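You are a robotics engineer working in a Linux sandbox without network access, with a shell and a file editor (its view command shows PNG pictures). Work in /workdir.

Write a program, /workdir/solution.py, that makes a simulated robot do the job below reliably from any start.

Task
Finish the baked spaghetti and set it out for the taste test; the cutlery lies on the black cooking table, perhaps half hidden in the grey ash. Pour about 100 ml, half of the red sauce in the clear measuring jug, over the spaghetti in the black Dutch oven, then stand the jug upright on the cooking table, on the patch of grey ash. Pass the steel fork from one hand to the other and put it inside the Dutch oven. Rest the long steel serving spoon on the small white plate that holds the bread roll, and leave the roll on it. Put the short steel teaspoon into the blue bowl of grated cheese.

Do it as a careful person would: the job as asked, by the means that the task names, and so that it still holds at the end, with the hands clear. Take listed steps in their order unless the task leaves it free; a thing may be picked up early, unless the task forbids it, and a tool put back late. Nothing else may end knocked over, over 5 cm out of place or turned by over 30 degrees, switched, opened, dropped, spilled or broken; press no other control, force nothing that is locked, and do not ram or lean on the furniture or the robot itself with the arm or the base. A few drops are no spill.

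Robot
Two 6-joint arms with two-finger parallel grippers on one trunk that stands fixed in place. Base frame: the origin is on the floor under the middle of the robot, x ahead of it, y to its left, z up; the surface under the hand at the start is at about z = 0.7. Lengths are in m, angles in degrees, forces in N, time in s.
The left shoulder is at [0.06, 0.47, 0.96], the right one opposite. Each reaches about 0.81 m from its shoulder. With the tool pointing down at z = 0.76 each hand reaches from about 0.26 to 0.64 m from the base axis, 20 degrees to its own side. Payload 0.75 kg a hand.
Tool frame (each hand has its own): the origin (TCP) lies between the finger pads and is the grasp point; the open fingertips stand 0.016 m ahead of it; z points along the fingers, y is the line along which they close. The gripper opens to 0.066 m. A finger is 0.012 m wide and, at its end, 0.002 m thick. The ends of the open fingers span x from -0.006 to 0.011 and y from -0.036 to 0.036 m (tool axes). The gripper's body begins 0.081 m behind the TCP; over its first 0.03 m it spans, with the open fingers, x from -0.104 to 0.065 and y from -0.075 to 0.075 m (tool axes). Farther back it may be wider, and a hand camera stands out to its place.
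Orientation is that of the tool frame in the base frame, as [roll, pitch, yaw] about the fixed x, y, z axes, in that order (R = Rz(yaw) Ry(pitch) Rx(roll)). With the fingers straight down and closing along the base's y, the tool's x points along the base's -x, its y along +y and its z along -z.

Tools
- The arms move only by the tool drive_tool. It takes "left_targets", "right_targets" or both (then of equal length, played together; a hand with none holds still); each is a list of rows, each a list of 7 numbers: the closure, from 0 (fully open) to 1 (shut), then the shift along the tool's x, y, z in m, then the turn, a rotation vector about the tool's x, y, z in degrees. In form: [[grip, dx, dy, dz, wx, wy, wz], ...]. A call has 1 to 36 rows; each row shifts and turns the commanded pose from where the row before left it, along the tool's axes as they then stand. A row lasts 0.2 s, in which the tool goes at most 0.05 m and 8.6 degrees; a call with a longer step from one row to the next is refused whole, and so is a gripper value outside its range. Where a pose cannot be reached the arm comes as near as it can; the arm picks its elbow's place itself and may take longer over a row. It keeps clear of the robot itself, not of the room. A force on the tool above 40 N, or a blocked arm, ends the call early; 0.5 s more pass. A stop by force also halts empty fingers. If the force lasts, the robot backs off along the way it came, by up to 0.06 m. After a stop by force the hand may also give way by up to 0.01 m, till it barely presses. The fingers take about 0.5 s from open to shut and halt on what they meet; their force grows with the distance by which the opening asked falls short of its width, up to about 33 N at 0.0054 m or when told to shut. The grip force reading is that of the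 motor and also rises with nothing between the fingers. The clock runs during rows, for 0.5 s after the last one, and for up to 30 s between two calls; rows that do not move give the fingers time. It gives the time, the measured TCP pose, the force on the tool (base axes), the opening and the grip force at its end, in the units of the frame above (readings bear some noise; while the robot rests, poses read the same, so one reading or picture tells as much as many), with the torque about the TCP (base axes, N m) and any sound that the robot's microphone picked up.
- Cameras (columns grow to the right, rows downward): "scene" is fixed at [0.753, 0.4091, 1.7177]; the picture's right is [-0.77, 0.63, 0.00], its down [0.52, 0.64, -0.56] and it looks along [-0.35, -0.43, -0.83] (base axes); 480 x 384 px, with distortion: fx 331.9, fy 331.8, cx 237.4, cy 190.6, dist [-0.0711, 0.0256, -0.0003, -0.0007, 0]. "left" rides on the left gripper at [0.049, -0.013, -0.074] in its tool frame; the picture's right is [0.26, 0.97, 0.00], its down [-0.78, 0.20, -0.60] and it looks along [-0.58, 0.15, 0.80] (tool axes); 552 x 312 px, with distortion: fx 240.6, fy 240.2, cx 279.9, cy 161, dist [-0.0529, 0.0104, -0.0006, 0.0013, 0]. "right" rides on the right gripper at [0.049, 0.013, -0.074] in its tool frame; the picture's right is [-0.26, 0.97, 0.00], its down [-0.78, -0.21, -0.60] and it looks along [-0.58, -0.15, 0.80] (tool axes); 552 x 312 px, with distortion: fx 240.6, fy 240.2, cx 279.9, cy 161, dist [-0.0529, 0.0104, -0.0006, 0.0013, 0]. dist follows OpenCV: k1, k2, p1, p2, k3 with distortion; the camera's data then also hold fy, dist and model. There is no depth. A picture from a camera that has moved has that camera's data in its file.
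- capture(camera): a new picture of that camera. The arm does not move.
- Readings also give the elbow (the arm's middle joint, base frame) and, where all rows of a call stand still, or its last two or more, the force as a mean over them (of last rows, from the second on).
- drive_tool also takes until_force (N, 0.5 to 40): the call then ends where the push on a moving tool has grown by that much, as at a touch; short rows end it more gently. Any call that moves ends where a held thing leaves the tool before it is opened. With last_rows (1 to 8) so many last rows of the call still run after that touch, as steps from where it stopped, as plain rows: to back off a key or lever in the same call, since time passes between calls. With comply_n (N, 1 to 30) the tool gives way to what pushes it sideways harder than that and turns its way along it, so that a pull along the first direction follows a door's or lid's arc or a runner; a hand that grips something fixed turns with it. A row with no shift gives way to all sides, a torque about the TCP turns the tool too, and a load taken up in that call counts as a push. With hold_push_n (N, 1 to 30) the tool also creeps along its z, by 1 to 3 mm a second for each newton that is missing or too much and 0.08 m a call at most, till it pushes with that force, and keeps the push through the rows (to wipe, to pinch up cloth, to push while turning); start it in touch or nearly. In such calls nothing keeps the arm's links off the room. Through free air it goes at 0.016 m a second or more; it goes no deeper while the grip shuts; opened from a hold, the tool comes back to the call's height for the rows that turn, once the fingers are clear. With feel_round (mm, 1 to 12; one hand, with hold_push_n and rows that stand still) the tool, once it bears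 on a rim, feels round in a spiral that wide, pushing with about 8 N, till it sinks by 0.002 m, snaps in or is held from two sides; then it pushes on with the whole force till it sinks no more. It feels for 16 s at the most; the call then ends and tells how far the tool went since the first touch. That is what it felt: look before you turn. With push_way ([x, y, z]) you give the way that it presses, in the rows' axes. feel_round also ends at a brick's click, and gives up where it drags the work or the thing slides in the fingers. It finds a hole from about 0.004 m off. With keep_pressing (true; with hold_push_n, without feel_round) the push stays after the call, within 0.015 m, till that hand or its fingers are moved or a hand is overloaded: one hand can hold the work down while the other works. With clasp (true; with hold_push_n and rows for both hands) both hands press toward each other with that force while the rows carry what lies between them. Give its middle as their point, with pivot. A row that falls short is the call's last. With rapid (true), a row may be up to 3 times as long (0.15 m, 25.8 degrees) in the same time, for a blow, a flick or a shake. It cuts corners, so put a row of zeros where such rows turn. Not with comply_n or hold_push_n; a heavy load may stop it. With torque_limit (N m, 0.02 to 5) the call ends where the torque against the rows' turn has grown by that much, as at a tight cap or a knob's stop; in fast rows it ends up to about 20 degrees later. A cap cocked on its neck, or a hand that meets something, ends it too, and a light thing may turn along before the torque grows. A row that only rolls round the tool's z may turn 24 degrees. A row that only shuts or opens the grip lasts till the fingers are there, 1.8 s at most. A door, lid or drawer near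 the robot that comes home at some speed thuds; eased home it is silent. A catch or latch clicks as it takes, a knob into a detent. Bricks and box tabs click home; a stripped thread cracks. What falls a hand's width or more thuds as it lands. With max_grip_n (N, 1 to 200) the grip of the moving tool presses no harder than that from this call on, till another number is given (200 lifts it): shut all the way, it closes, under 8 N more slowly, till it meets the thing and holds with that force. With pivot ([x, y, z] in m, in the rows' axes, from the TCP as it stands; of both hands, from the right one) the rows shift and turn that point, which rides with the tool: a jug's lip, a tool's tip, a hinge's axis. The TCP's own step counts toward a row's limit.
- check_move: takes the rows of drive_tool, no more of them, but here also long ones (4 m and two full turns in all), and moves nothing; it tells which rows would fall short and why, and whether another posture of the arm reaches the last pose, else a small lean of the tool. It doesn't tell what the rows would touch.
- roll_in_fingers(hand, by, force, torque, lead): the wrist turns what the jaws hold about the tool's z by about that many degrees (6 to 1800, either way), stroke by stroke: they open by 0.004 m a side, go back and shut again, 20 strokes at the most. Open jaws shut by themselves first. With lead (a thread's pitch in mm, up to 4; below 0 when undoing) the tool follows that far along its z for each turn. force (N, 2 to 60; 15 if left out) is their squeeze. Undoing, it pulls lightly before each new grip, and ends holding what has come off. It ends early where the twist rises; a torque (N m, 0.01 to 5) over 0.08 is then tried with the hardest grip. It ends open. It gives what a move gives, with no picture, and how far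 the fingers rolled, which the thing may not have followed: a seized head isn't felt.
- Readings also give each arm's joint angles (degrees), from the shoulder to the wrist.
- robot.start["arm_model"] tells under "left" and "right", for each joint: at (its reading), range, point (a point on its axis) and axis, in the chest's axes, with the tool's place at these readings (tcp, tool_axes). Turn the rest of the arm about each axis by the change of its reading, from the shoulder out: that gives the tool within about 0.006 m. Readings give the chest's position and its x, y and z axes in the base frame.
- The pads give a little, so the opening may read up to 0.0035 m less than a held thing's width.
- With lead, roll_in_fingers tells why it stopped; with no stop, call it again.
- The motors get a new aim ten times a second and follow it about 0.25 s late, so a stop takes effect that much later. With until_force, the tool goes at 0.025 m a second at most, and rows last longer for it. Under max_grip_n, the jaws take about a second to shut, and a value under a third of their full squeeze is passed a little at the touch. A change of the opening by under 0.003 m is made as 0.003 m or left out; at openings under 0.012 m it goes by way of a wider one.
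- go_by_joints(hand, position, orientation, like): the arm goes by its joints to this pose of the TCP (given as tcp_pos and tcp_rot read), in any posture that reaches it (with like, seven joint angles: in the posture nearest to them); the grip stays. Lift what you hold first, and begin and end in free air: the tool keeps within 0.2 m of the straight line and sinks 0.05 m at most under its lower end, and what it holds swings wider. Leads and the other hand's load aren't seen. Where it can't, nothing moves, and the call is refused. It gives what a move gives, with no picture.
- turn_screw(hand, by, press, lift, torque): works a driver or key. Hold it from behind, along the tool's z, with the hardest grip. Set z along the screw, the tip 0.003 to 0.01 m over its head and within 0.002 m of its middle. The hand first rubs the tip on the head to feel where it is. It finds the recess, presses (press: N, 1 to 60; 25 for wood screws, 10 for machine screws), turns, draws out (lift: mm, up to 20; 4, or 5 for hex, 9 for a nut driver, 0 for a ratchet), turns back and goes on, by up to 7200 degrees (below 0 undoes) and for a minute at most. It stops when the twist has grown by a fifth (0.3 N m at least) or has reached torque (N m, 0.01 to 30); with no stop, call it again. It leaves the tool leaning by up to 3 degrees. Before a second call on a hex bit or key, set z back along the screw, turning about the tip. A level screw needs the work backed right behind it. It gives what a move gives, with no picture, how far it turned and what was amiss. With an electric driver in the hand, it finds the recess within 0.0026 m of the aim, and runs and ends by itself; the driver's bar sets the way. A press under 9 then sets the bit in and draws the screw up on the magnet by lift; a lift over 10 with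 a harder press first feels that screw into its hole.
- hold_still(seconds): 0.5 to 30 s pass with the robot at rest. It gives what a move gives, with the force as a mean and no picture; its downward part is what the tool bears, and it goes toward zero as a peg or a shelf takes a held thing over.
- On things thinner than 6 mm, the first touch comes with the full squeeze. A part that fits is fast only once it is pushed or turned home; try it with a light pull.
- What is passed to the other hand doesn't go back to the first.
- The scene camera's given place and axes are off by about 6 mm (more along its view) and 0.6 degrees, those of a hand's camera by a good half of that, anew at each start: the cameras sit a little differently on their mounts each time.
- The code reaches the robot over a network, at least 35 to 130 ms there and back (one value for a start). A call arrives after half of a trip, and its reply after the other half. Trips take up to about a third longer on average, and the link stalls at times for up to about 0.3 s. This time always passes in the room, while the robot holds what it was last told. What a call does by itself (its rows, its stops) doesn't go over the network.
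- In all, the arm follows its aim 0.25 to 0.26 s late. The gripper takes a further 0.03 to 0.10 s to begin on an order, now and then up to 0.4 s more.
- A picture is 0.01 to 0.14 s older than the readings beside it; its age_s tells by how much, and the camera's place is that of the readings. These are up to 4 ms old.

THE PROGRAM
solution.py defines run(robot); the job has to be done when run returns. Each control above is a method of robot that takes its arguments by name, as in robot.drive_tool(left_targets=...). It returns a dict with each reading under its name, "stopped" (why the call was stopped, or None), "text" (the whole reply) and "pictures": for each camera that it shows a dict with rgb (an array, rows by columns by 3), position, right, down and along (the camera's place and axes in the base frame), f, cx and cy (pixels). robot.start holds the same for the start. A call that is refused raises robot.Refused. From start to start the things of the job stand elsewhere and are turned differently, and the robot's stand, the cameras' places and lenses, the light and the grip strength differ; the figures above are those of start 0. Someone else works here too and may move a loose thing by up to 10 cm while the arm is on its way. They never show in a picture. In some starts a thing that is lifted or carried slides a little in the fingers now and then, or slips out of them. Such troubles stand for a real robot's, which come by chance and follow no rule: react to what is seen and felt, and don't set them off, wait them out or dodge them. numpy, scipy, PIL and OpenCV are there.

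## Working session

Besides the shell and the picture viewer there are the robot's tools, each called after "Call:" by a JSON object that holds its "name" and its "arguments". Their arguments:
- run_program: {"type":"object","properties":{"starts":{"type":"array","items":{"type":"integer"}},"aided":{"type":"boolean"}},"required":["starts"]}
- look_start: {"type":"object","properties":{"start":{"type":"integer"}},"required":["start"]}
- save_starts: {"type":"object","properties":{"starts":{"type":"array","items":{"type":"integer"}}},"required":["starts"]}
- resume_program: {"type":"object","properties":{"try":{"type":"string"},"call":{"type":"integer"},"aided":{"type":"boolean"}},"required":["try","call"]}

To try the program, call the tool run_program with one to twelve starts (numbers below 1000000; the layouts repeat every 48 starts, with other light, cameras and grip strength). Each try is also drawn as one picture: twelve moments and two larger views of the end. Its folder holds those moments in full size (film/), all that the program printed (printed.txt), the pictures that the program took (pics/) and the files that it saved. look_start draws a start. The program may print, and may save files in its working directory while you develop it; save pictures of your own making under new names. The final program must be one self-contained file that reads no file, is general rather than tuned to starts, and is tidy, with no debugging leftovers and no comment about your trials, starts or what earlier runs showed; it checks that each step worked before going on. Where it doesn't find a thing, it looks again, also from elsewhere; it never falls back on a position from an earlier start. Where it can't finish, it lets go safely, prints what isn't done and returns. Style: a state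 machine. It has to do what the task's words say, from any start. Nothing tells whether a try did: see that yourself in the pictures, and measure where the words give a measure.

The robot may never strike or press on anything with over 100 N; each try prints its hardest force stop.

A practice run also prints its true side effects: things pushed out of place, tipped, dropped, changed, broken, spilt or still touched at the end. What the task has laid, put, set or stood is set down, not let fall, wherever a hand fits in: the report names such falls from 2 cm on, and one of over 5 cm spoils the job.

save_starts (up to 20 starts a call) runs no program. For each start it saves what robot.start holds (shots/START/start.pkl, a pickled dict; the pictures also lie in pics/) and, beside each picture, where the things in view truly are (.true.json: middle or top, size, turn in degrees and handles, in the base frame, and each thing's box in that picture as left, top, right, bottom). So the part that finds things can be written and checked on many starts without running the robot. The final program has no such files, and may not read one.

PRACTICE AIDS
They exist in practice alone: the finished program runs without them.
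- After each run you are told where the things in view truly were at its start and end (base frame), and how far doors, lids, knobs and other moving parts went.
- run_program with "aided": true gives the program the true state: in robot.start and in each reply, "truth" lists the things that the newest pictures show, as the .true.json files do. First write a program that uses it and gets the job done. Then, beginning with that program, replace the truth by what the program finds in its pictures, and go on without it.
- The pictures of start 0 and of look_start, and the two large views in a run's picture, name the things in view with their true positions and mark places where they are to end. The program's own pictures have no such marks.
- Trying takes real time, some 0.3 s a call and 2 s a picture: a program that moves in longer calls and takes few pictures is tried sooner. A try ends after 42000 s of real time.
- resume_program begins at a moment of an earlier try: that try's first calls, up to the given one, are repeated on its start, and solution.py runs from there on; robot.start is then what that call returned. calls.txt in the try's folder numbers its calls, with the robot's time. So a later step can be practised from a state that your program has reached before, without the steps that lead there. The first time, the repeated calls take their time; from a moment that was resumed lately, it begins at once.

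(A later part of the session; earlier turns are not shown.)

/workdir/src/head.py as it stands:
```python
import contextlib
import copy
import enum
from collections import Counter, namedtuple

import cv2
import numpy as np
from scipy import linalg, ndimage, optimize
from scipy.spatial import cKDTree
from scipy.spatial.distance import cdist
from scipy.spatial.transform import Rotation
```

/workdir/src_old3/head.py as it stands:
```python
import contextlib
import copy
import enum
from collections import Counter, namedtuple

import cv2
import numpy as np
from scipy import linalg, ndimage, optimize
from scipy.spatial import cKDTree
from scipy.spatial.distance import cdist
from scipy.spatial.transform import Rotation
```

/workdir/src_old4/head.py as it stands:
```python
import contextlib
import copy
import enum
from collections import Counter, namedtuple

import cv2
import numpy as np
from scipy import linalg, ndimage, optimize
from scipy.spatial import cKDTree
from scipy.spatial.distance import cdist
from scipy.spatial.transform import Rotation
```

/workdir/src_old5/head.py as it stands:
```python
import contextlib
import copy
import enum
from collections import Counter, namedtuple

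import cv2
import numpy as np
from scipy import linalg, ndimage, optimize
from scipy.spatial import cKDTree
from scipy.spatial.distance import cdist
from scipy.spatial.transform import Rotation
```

View /workdir/dev/v.png

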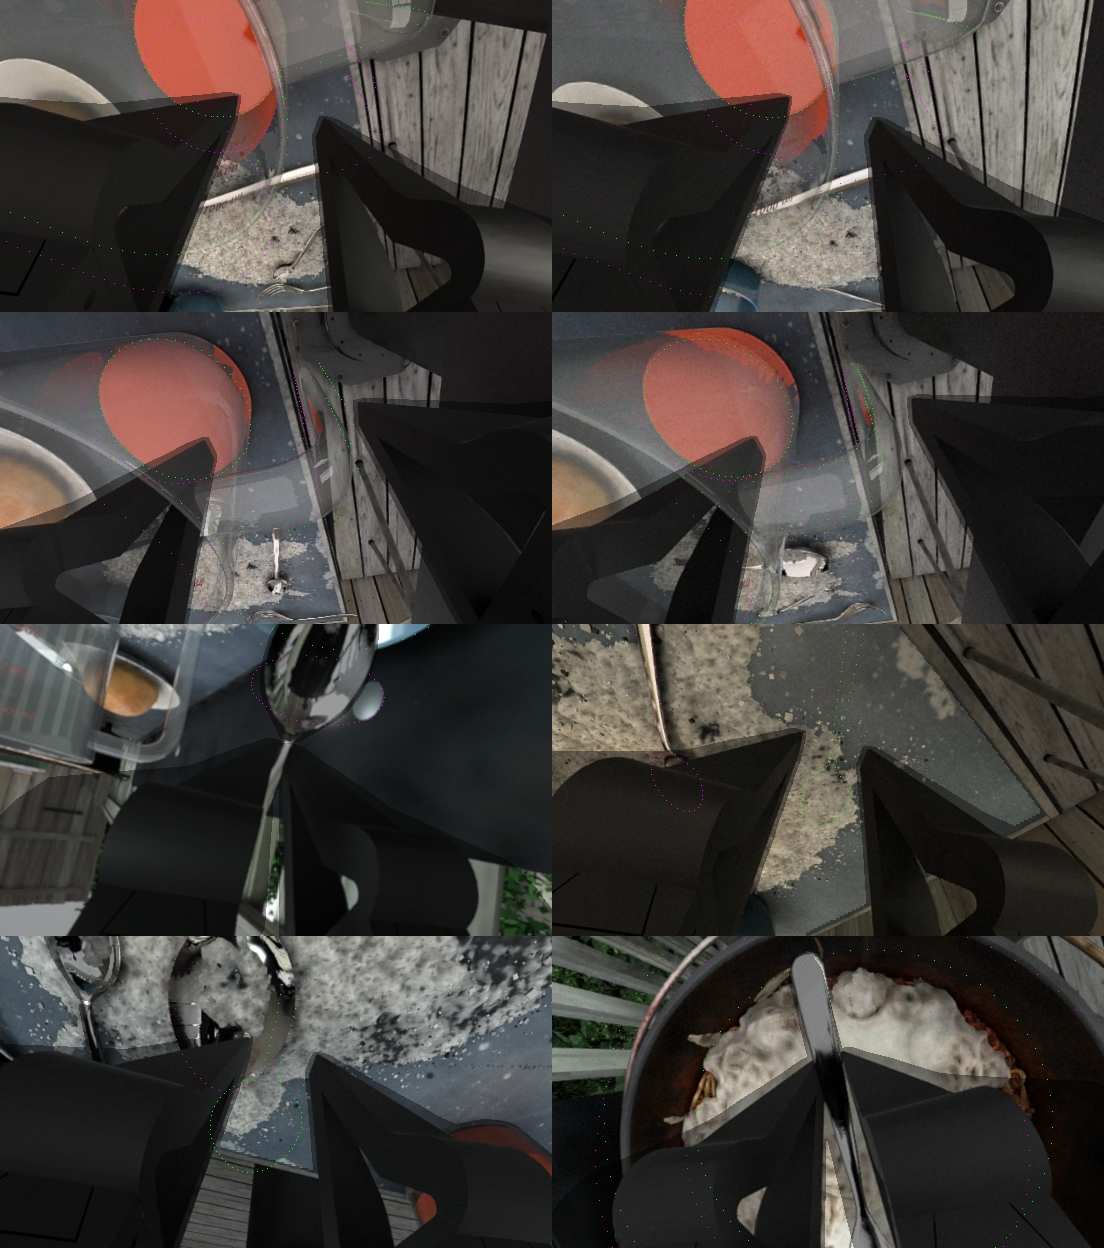

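```bash
cd /workdir && export OMP_NUM_THREADS=1 OPENBLAS_NUM_THREADS=1 && sed -i 's/^V=\[v for v in R.views(a,b) if v.name!=.scene.\];/V=[v for v in R.views(a,b) if v.name!="scene"];V=[v.without(hulls(H.things[v.held[0]],v.true_tool@inverse(v.held[1]))) if v.held else v for v in V];/' dev/t57.py && python3 dev/t57.py 022_start41 bowl seek 0 3; cp dev/v.png dev/v2.png; python3 dev/t57.py 022_start41 jug survey 2 11
```

```text
{'name': 'parmesan bowl', 'centre': [0.573, 0.328, 0.728], 'size': [0.108, 0.105, 0.056], 'yaw': 83.0, 'tilt': 0, 'foot_top_z': [0.7, 0.756]} 7
3 l 1 best 0.00 True [515.  12.] 0 true [0.38, 3.0] last [0.31, 1.0]
4 r 0 best 0.00 True [ 207. -387.] 0 true [0.35, 4.0] last [0.31, 1.0]
5 r 0 best 0.00 True [ 207. -387.] 0 true [0.35, 4.0] last [0.0, 0.0]
6 r 0 best 0.00 True [210. -52.] 0 true [0.35, 4.0] last [0.0, 0.0]
7 r 0 best 0.00 True [210. 204.] 0 true [0.35, 4.0] last [0.0, 0.0]
{'name': 'measuring jug', 'centre': [0.478, 0.218, 0.772], 'size': [0.173, 0.12, 0.145], 'yaw': 3.0, 'tilt': 0, 'foot_top_z': [0.7, 0.845], 'handles': [[0.558, 0.221, 0.78]]} 21
11 r 0 best 0.55 True [467. 210.] 2 true [0.56, 6.4] last [0.56, 1.0]
12 r 1 best 0.56 True [467. 210.] 2 true [0.57, 7.05] last [0.71, 0.65]
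13 r 1 best 0.56 True [467. 210.] 3 true [0.57, 7.92] last [0.6, 0.88]
14 l 1 best 0.56 True [467. 210.] 3 true [0.57, 7.96] last [0.08, 0.04]
15 l 1 best 0.57 True [467. 210.] 3 true [0.58, 8.77] last [0.7, 0.8]
16 l 0 best 0.56 True [467. 210.] 2 true [0.57, 9.02] last [0.41, 0.24]
17 l 1 best 0.56 True [467. 210.] 2 true [0.57, 9.07] last [0.11, 0.05]
18 l 1 best 0.55 True [467. 210.] 2 true [0.55, 9.84] last [0.45, 0.75]
19 l 1 best 0.55 True [467. 210.] 2 true [0.56, 10.34] last [0.63, 0.53]
20 l 1 best 0.53 True [467. 210.] 2 true [0.54, 11.13] last [0.27, 0.78]
21 l 1 best 0.53 True [467. 210.] 2 true [0.53, 11.88] last [0.51, 0.76]
```

View /workdir/dev/v2.png

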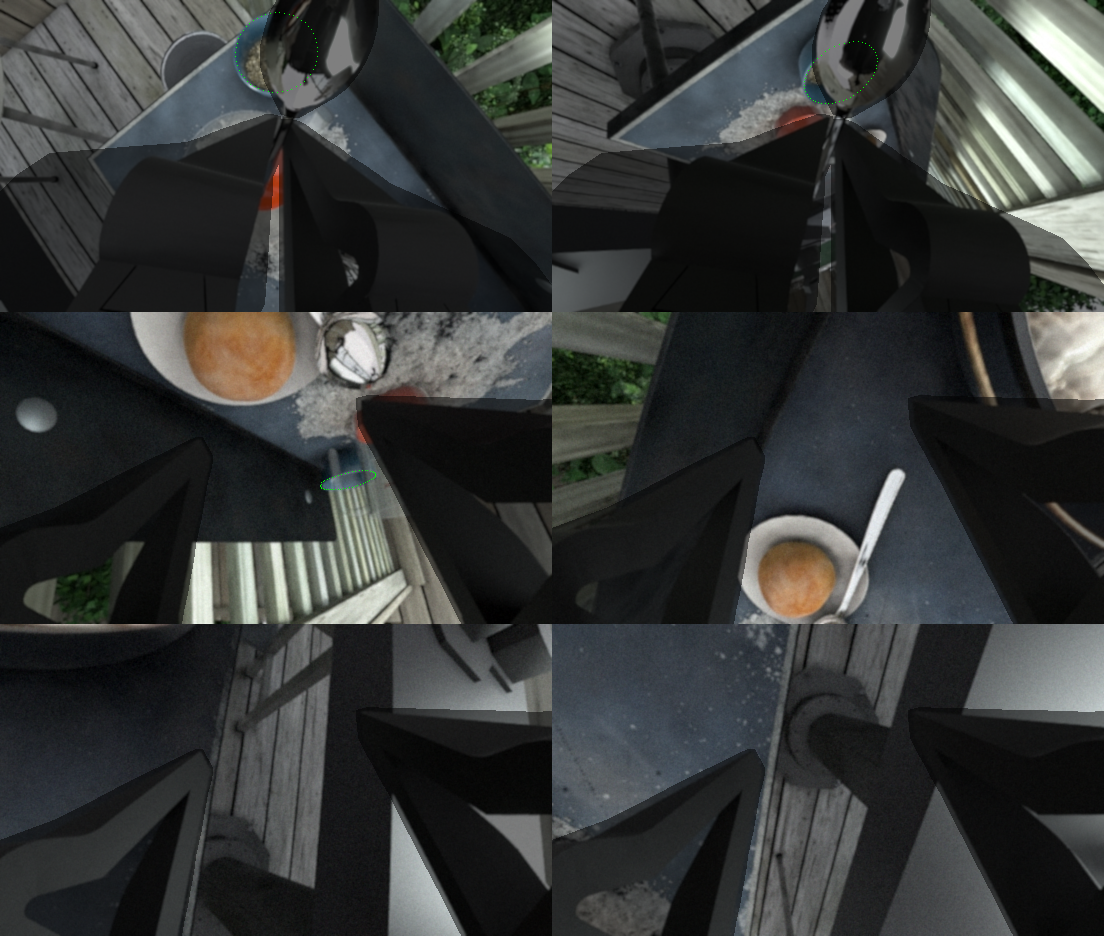

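```bash
cd /workdir && wc -l src/*.py && cat dev/build.sh
```

```text
   108 src/a_geometry.py
   307 src/b_views.py
   288 src/c_arm.py
   249 src/d_things.py
   153 src/e_room.py
   262 src/ee_plans.py
   192 src/f_finding.py
   185 src/g_watch.py
   107 src/h_sauce.py
    13 src/head.py
   149 src/i_handling.py
    45 src/ii_pouring.py
   185 src/j_job.py
  2243 total
#!/bin/bash
cd /workdir
cat src/head.py $(LC_ALL=C ls src/[a-y]*_*.py) "$@" > solution.py
python3 -m py_compile solution.py && wc -l solution.py
```

```bash
cd /workdir && cat src/head.py src/a_geometry.py src/b_views.py
```

```text
import contextlib
import copy
import enum
from collections import Counter, namedtuple

import cv2
import numpy as np
from scipy import linalg, ndimage, optimize
from scipy.spatial import cKDTree
from scipy.spatial.distance import cdist
from scipy.spatial.transform import Rotation


# ------------------------------------------------------------------ geometry

UP = np.array([0.0, 0.0, 1.0])
TABLE_Z, TABLE_DEPTH = 0.70, 0.39


def unit(v):
    v = np.asarray(v, float)
    return v / np.maximum(np.linalg.norm(v, axis=-1, keepdims=True), 1e-12)


def wrap(degrees):
    return (np.asarray(degrees) + 180.0) % 360.0 - 180.0


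def heading(degrees):
    """Level unit vectors with the given bearings."""
    a = np.radians(degrees)
    return np.stack([np.cos(a), np.sin(a), np.zeros_like(a)], -1)


def bearing(v):
    v = np.asarray(v)
    return np.degrees(np.arctan2(v[..., 1], v[..., 0]))


def shift(x, y=None, z=None):
    """Translations as 4 x 4 poses, from vectors or from their three parts."""
    p = np.asarray(x, float) if y is None else np.stack(np.broadcast_arrays(x, y, z), -1)
    T = np.tile(np.eye(4), p.shape[:-1] + (1, 1))
    T[..., :3, 3] = p
    return T


def turn(axis, degrees):
    """Rotations about the x, y or z axis as 4 x 4 poses."""
    a = np.radians(np.asarray(degrees, float))
    i, j = {"x": (1, 2), "y": (2, 0), "z": (0, 1)}[axis]
    T = np.tile(np.eye(4), a.shape + (1, 1))
    T[..., i, i] = T[..., j, j] = np.cos(a)
    T[..., j, i] = np.sin(a)
    T[..., i, j] = -np.sin(a)
    return T


def make_pose(R, p):
    T = shift(p)
    T[..., :3, :3] = R
    return T


def inverse(T):
    R = np.swapaxes(T[..., :3, :3], -1, -2)
    return make_pose(R, -(R @ T[..., :3, 3:])[..., 0])


def carry(T, points):
    """Points (n x 3) taken through one pose or many."""
    return np.asarray(points) @ np.swapaxes(T[..., :3, :3], -1, -2) + T[..., None, :3, 3]


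def nudged(T, change):
    """Poses shifted by change[:3] and turned about their origins by change[3:] (radians), in base axes."""
    change = np.asarray(change)
    R = Rotation.from_rotvec(change[..., 3:].reshape(-1, 3)).as_matrix().reshape(change.shape[:-1] + (3, 3))
    return make_pose(R @ T[..., :3, :3], T[..., :3, 3] + change[..., :3])


def difference(A, B):
    """The change for which nudged(A, change) is B."""
    R = B[..., :3, :3] @ np.swapaxes(A[..., :3, :3], -1, -2)
    spin = Rotation.from_matrix(R.reshape(-1, 3, 3)).as_rotvec().reshape(R.shape[:-1])
    return np.concatenate([B[..., :3, 3] - A[..., :3, 3], spin], -1)


def apart(A, B):
    """Distance (m) and angle (degrees) between poses."""
    change = difference(A, B)
    return np.linalg.norm(change[..., :3], axis=-1), np.degrees(np.linalg.norm(change[..., 3:], axis=-1))


def line(A, B):
    """Closely spaced poses along the straight way from A to B."""
    distance, angle = apart(A, B)
    count = int(max(distance / 0.008, angle / 2.5)) + 2
    return nudged(A, np.linspace(0, 1, count)[:, None] * difference(A, B))


def through(*poses):
    return np.concatenate([line(A, B) for A, B in zip(poses, poses[1:])])


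def raised(T, height):
    return shift(0, 0, height) @ T


def withdrawn(T, distance):
    return T @ shift(0, 0, -distance)


def combinations(*values):
    """All combinations of the values, as one flat array for each argument."""
    return [v.ravel() for v in np.meshgrid(*values, indexing="ij")]


def cheapest(costs, count):
    """The numbers of at most so many of the least finite costs."""
    return np.argsort(costs, kind="stable")[:min(np.isfinite(costs).sum(), count)]
# ------------------------------------------------------------------ pictures

# Ranges of log(red / green), log(green / blue), their difference and the brightness.
COLOURS = {
    "sauce": [(0.38, 3.0), (-0.2, 1.5), (0.18, 3.0), (0.15, 1.0)],
    "bread": [(0.16, 0.7), (0.14, 0.9), (-0.4, 0.16), (0.25, 1.0)],
    "blue": [(-1.0, -0.10), (-0.35, 0.25), (-1.0, -0.12), (0.05, 1.0)],
    "cheese": [(-0.1, 0.25), (0.08, 0.5), (-0.4, 0.0), (0.15, 0.55)],
    "pale": [(-0.12, 0.25), (-0.15, 0.3), (-0.25, 0.15), (0.30, 1.0)],
    "slate": [(-0.4, -0.02), (-0.35, 0.15), (-0.25, 0.15), (0.05, 0.45)],
    "black": [(-0.5, 0.7), (-0.5, 0.5), (-0.3, 0.5), (-1.0, 0.19)],
}


class View:
    """A picture with its camera. `tool` is the read pose of the hand that carries the camera."""

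    def __init__(self, picture, arm=None):
        self.rgb = np.asarray(picture["rgb"])
        self.height, self.width = self.rgb.shape[:2]
        self.K = np.array([[picture["f"], 0, picture["cx"]],
                           [0, picture.get("fy", picture["f"]), picture["cy"]], [0, 0, 1.0]])
        self.dist = np.array(picture.get("dist", np.zeros(5)), float)
        u, _, vt = np.linalg.svd(np.array([picture["right"], picture["down"], picture["along"]]).T)
        camera = make_pose(u @ vt, picture["position"])
        self.arm = arm
        self.tool = arm.read.copy() if arm else camera
        self.open_view = arm.open_view(arm.opening) if arm else np.ones(self.rgb.shape[:2], np.float32)
        self.uncluttered = self.open_view
        self.basis = arm.error_basis(self.tool) if arm else None
        self.place(self.basis @ arm.error_weights if arm else np.zeros(6))
        self.located = False
        self.colours, self.fields = {}, {}

    def place(self, error):
        """Takes the camera's carrier to be off its reading by `error`."""
        self.error = error
        self.true_tool = nudged(self.tool, error)
        self.pose = self.true_tool @ self.arm.mount if self.arm else self.true_tool
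        self.eye = self.pose[:3, 3]

    def local(self, points):
        return (np.asarray(points) - self.eye) @ self.pose[:3, :3]

    def project(self, points):
        return self.to_pixels(self.local(points))

    def to_pixels(self, p):
        depth = np.maximum(p[..., 2], 1e-4)
        x, y = np.clip(p[..., 0] / depth, -3, 3), np.clip(p[..., 1] / depth, -3, 3)
        k1, k2, p1, p2, _ = self.dist
        r2 = x * x + y * y
        radial = 1 + k1 * r2 + k2 * r2 * r2
        u = x * radial + 2 * p1 * x * y + p2 * (r2 + 2 * x * x)
        v = y * radial + p1 * (r2 + 2 * y * y) + 2 * p2 * x * y
        return np.stack([self.K[0, 0] * u + self.K[0, 2], self.K[1, 1] * v + self.K[1, 2]], -1)

    def slopes(self, pixels):
        pixels = np.asarray(pixels, float).reshape(-1, 1, 2)
        return cv2.undistortPoints(pixels, self.K, self.dist).reshape(-1, 2)

    def rays(self, pixels):
        s = self.slopes(pixels)
        return unit(np.c_[s, np.ones(len(s))] @ self.pose[:3, :3].T)

    def on_level(self, pixels, z):
        rays = self.rays(pixels)
        return self.eye + rays * ((z - self.eye[2]) / np.minimum(rays[:, 2], -1e-3))[:, None]

    def sample(self, image, points):
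        """Values of an image of this view at the given points in space; 0 outside the picture."""
        return pick(image, self.project(points))

    def colour(self, name):
        """How well each pixel fits a colour, from -1 to 1; 0 where the view is hidden."""
        if name not in self.colours:
            rgb = cv2.GaussianBlur(self.rgb.astype(np.float32), (0, 0), 0.7) + 6
            warm, yellow = np.log(rgb[..., 0] / rgb[..., 1]), np.log(rgb[..., 1] / rgb[..., 2])
            values = np.stack([warm, yellow, warm - yellow, rgb.max(-1) / 400], -1)
            low, high = np.array(COLOURS[name], np.float32).T
            inside = np.minimum(values - low, high - values).min(-1)
            self.colours[name] = np.clip(inside / 0.04, -1, 1)
        return self.colours[name] * self.uncluttered

    def edges(self, blur):
        if blur not in self.fields:
            self.fields[blur] = edge_field(self.rgb, self.uncluttered, blur)
        return self.fields[blur]

    def whole(self):
        """This view with all that the fingers do not hide."""
        other = copy.copy(self)
        other.uncluttered, other.fields = self.open_view, {}
        return other

    def without(self, clouds=(), table=None):
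        """This view less the known things (clouds of points) and all that is not within the table's border."""
        mask = np.ones(self.rgb.shape[:2], np.uint8)
        for cloud in clouds:
            cloud = cloud[self.local(cloud)[:, 2] > 0.03]
            if len(cloud):
                cv2.fillConvexPoly(mask, cv2.convexHull(self.project(cloud).astype(np.int32)), 0)
        if table is not None:
            pixels = np.stack(np.meshgrid(np.arange(0, self.width, 2), np.arange(0, self.height, 2)), -1)
            spots = carry(inverse(table), self.on_level(pixels + 0.5, TABLE_Z)).reshape(pixels.shape[:2] + (3,))
            inside = (spots[..., 0] > 0.006) & (spots[..., 0] < TABLE_DEPTH - 0.008) & (spots[..., 1] < -0.006)
            mask &= cv2.resize(inside.astype(np.uint8), (self.width, self.height), interpolation=cv2.INTER_NEAREST)
        other = copy.copy(self)
        other.uncluttered = self.uncluttered * cv2.erode(mask, np.ones((5, 5)))
        other.colours, other.fields = {}, {}
        return other


def edge_field(rgb, usable, blur):
    """The direction of the edge at each pixel as (cos 2a, sin 2a), shortened where the edge is faint."""
    image = np.sqrt(rgb.astype(np.float32) + 8)
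    dx, dy = (cv2.Scharr(image, -1, *order, scale=1 / 32) for order in ((1, 0), (0, 1)))
    mean = np.full((1, 3), 1 / 3, np.float32)
    xx, yy, xy = (cv2.transform(a * b, mean) for a, b in ((dx, dx), (dy, dy), (dx, dy)))
    strength = (xx + yy + 0.006) ** 0.75
    field = np.dstack([(yy - xx) / strength * usable, -2 * xy / strength * usable])
    return cv2.GaussianBlur(field, (0, 0), blur)


def doubled(directions):
    """Plane directions as (cos 2a, sin 2a)."""
    x, y = directions[..., 0], directions[..., 1]
    return np.stack([x * x - y * y, 2 * x * y], -1) / (x * x + y * y + 1e-12)[..., None]


def pick(image, pixels):
    """Interpolated values of an image at pixels (... x 2); 0 outside the picture."""
    shape = pixels.shape[:-1]
    count = int(np.prod(shape))
    flat = np.zeros((-(-max(count, 1) // 1024) * 1024, 2), np.float32)
    flat[:count] = pixels.reshape(-1, 2)
    values = cv2.remap(image, flat.reshape(-1, 1024, 2), None, cv2.INTER_LINEAR)
    return values.reshape((-1,) + image.shape[2:])[:count].reshape(shape + image.shape[2:])


def level_grid(low, high, step, z):
    """Points of a level grid; rows run along x and columns along y."""
    x, y = np.meshgrid(np.arange(low[0], high[0], step), np.arange(low[1], high[1], step), indexing="ij")
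    return np.stack([x, y, np.full_like(x, z)], -1)


class TableMap:
    """Landmarks on the table top, by which the true poses of the hands are found.

    The joint readings are some degrees off. Each picture is matched to the landmarks, and a
    bundle adjustment then fits the landmarks, the pictures' poses and each arm's error model.
    """

    LOW, HIGH = (0.17, -0.25), (0.72, 0.50)
    LEVEL, LEVEL_SPREAD, ASH_DEPTH = TABLE_Z + 0.003, 0.004, 0.0062
    SPREAD = np.r_[[0.0015] * 3, [np.radians(0.4)] * 3]
    FOUNDING_VIEWS, LATER_VIEWS = 8, 6

    def __init__(self, arms):
        self.arms = arms
        self.sift = cv2.SIFT_create(contrastThreshold=0.012)
        self.views = []
        self.points = np.zeros((0, 3))
        self.looks = np.zeros((0, 128), np.float32)
        self.heights = np.zeros(0)
        self.sightings = []

    def features(self, view):
        """Places, looks and likely heights of the marks that a picture shows on the table."""
        def shown(grid, pixels):
            return (pick(view.uncluttered, pixels) > 0.99) & (unit(view.eye - grid)[..., 2] > 0.35)

        step, coarse = 0.001, level_grid(self.LOW, self.HIGH, 0.01, self.LEVEL)
        reached = np.vstack([coarse[shown(coarse, view.project(coarse))], view.eye])
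        low, high = np.clip([reached.min(0)[:2] - 0.02, reached.max(0)[:2] + 0.02], self.LOW, self.HIGH)
        grid = level_grid(low, high + 0.01, step, self.LEVEL)
        pixels = np.stack([view.project(row) for row in grid]).astype(np.float32)
        grain = max(view.eye[2] - self.LEVEL, 0.05) / view.K[0, 0]
        grey = cv2.GaussianBlur(cv2.cvtColor(view.rgb, cv2.COLOR_RGB2GRAY), (0, 0), 0.4 * step / grain)
        usable = shown(grid, pixels)
        keys, looks = self.sift.detectAndCompute(pick(grey, pixels), cv2.erode(usable.astype(np.uint8), np.ones((7, 7))))
        if looks is None:
            return np.zeros((0, 3)), np.zeros((0, 128), np.float32), np.zeros(0)
        cells = np.array([key.pt[::-1] for key in keys])
        rounded, first = np.unique(np.round(cells).astype(int), axis=0, return_index=True)
        points = np.c_[low + cells[first] * step, np.full(len(first), self.LEVEL)]
        ash, seen = (cv2.blur(layer.astype(np.float32), (45, 45))[tuple(rounded.T)]
                     for layer in (usable & (pick(view.colour("pale"), pixels) > 0), usable))
        return points, looks[first], TABLE_Z + self.ASH_DEPTH * (ash / seen) ** 3

    def likest(self, points, looks):
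        """For each feature the likest landmark near it, or -1 if one at another place is almost as like."""
        gaps = (looks ** 2).sum(1)[:, None] + (self.looks ** 2).sum(1) - 2 * looks @ self.looks.T
        gaps[cdist(points[:, :2], self.points[:, :2]) > 0.09] = np.inf
        best, least = gaps.argmin(1), gaps.min(1)
        gaps[cdist(self.points[best, :2], self.points[:, :2]) < 0.004] = np.inf
        return np.where(least < np.minimum(0.68 * gaps.min(1), 300 ** 2), best, -1)

    def match(self, points, looks):
        """Pairs (feature, landmark) that look alike and agree on one plane."""
        if len(points) < 12 or len(self.points) < 12:
            return np.zeros((2, 0), int)
        best = np.concatenate([self.likest(points[k:k + 100], looks[k:k + 100]) for k in range(0, len(points), 100)])
        ours = np.flatnonzero(best >= 0)
        if len(ours) < 12:
            return np.zeros((2, 0), int)
        _, agree = cv2.findHomography(points[ours, :2], self.points[best[ours], :2], cv2.RANSAC, 0.003, maxIters=5000)
        ours = ours[agree[:, 0] > 0] if agree is not None else ours[:0]
        return np.array([ours, best[ours]])

    def add(self, view):
        """Finds the true pose of a view, if it shows enough of the landmarks. The first views found the map."""
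        points, looks, heights = self.features(view)
        ours, theirs = self.match(points, looks)
        if self.views and len(ours) < 16:
            return
        if len(self.views) == self.FOUNDING_VIEWS + self.LATER_VIEWS:
            del self.views[self.FOUNDING_VIEWS], self.sightings[self.FOUNDING_VIEWS]
        new = np.setdiff1d(np.arange(len(points) if len(self.views) < self.FOUNDING_VIEWS else 0), ours)
        if len(self.points):
            crowd = cKDTree(self.points).query_ball_point(points[new], 0.01, return_length=True)
            new = new[crowd < 14]
        marks = np.r_[theirs, len(self.points) + np.arange(len(new))].astype(int)
        pixels = view.project(points[np.r_[ours, new].astype(int)])
        self.sightings.append((marks, view.slopes(pixels) if len(pixels) else pixels))
        self.points = np.vstack([self.points, points[new]])
        self.looks = np.vstack([self.looks, looks[new]])
        self.heights = np.r_[self.heights, heights[new]]
        self.views.append(view)
        view.located = True
        self.adjust()

    def adjust(self, rounds=6):
        views, count = self.views, len(self.views)
        seen_in = np.concatenate([np.full(len(marks), k) for k, (marks, _) in enumerate(self.sightings)])
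        marks = np.concatenate([marks for marks, _ in self.sightings])
        slopes = np.vstack([slopes for _, slopes in self.sightings])
        shared = np.bincount(marks)[marks] > 1
        used, mark = np.unique(marks[shared], return_inverse=True)
        which, slope = seen_in[shared], slopes[shared]
        focal = np.array([view.K[0, 0] for view in views])[which]
        prior = self.prior()
        for k in range(rounds if len(used) else 0):
            R = np.array([view.pose[:3, :3] for view in views])[which]
            eye = np.array([view.eye for view in views])[which]
            pivot = np.array([view.true_tool[:3, 3] for view in views])[which]
            X = self.points[used][mark]
            p = ((X - eye)[:, None] @ R)[:, 0]
            seen = p[:, :2] / p[:, 2:]
            miss = (slope - seen) * focal[:, None]
            scale = max(0.6, 20.0 / 4 ** k)
            weight = 1 / (1 + (miss ** 2).sum(1) / scale ** 2) / 0.6 ** 2
            by_point = (np.swapaxes(R[:, :, :2], 1, 2) - seen[:, :, None] * R[:, None, :, 2]) * (focal / p[:, 2])[:, None, None]
            by_view = np.concatenate([-by_point, np.cross(by_point, (X - pivot)[:, None])], 2)
            point_t = np.swapaxes(by_point, 1, 2) * weight[:, None, None]
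            view_t = np.swapaxes(by_view, 1, 2) * weight[:, None, None]

            PP, gp = np.zeros((len(used), 3, 3)), np.zeros((len(used), 3))
            VV, gv = np.zeros((count, 6, 6)), np.zeros((count, 6))
            VP = np.zeros((len(used), count, 6, 3))
            np.add.at(PP, mark, point_t @ by_point)
            np.add.at(gp, mark, (point_t @ miss[:, :, None])[..., 0])
            np.add.at(VV, which, view_t @ by_view)
            np.add.at(gv, which, (view_t @ miss[:, :, None])[..., 0])
            np.add.at(VP, (mark, which), view_t @ by_point)
            rise = self.heights[used] - self.points[used, 2]
            flat = self.LEVEL_SPREAD ** 2 / (self.LEVEL_SPREAD ** 2 + rise ** 2) ** 2
            plane = np.c_[self.points[used, :2], np.ones(len(used))]
            PP[:, 2, 2] += flat
            gp[:, 2] += flat * (plane @ np.linalg.solve(plane.T * flat @ plane, plane.T * flat @ rise))
            PP = np.linalg.inv(PP + np.eye(3))
            VP = VP.reshape(len(used), 6 * count, 3)
            reduced = VP @ PP
            errors = np.concatenate([view.error for view in views])
            H = linalg.block_diag(*VV) + prior - np.tensordot(reduced, VP, ((0, 2), (0, 2)))
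            g = gv.ravel() - prior @ errors - np.tensordot(reduced, gp, ((0, 2), (0, 1)))
            change = np.linalg.solve(H, g)
            self.points[used] += (PP @ (gp - change @ VP)[:, :, None])[..., 0]
            for view, step in zip(views, change.reshape(count, 6)):
                view.place(difference(view.tool, nudged(view.true_tool, step)))

        for view, (own, slopes) in zip(views, self.sightings):
            alone = ~np.isin(own, used)
            rays = np.c_[slopes[alone], np.ones(alone.sum())] @ view.pose[:3, :3].T
            self.points[own[alone]] = view.eye + rays * ((self.LEVEL - view.eye[2]) / rays[:, 2:])
        for arm in self.arms:
            own = [view for view in views if view.arm is arm]
            if own:
                weights = [1 / self.SPREAD] * (len(own) - 1) + [2.5 / self.SPREAD]
                basis = np.vstack([view.basis * weight[:, None] for view, weight in zip(own, weights)])
                errors = np.concatenate([view.error * weight for view, weight in zip(own, weights)])
                arm.error_weights = np.linalg.solve(basis.T @ basis + np.eye(basis.shape[1]), basis.T @ errors)

    def prior(self):
        """Inverse covariance of all views' pose errors; views of one arm share its error model."""
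        size = 6 * len(self.views)
        spread = np.zeros((size, size))
        for i, a in enumerate(self.views):
            for j, b in enumerate(self.views):
                block = spread[6 * i:6 * i + 6, 6 * j:6 * j + 6]
                if a.arm is b.arm:
                    block += a.basis @ b.basis.T
                if i == j:
                    block += np.diag(self.SPREAD ** 2)
        return np.linalg.inv(spread)
```

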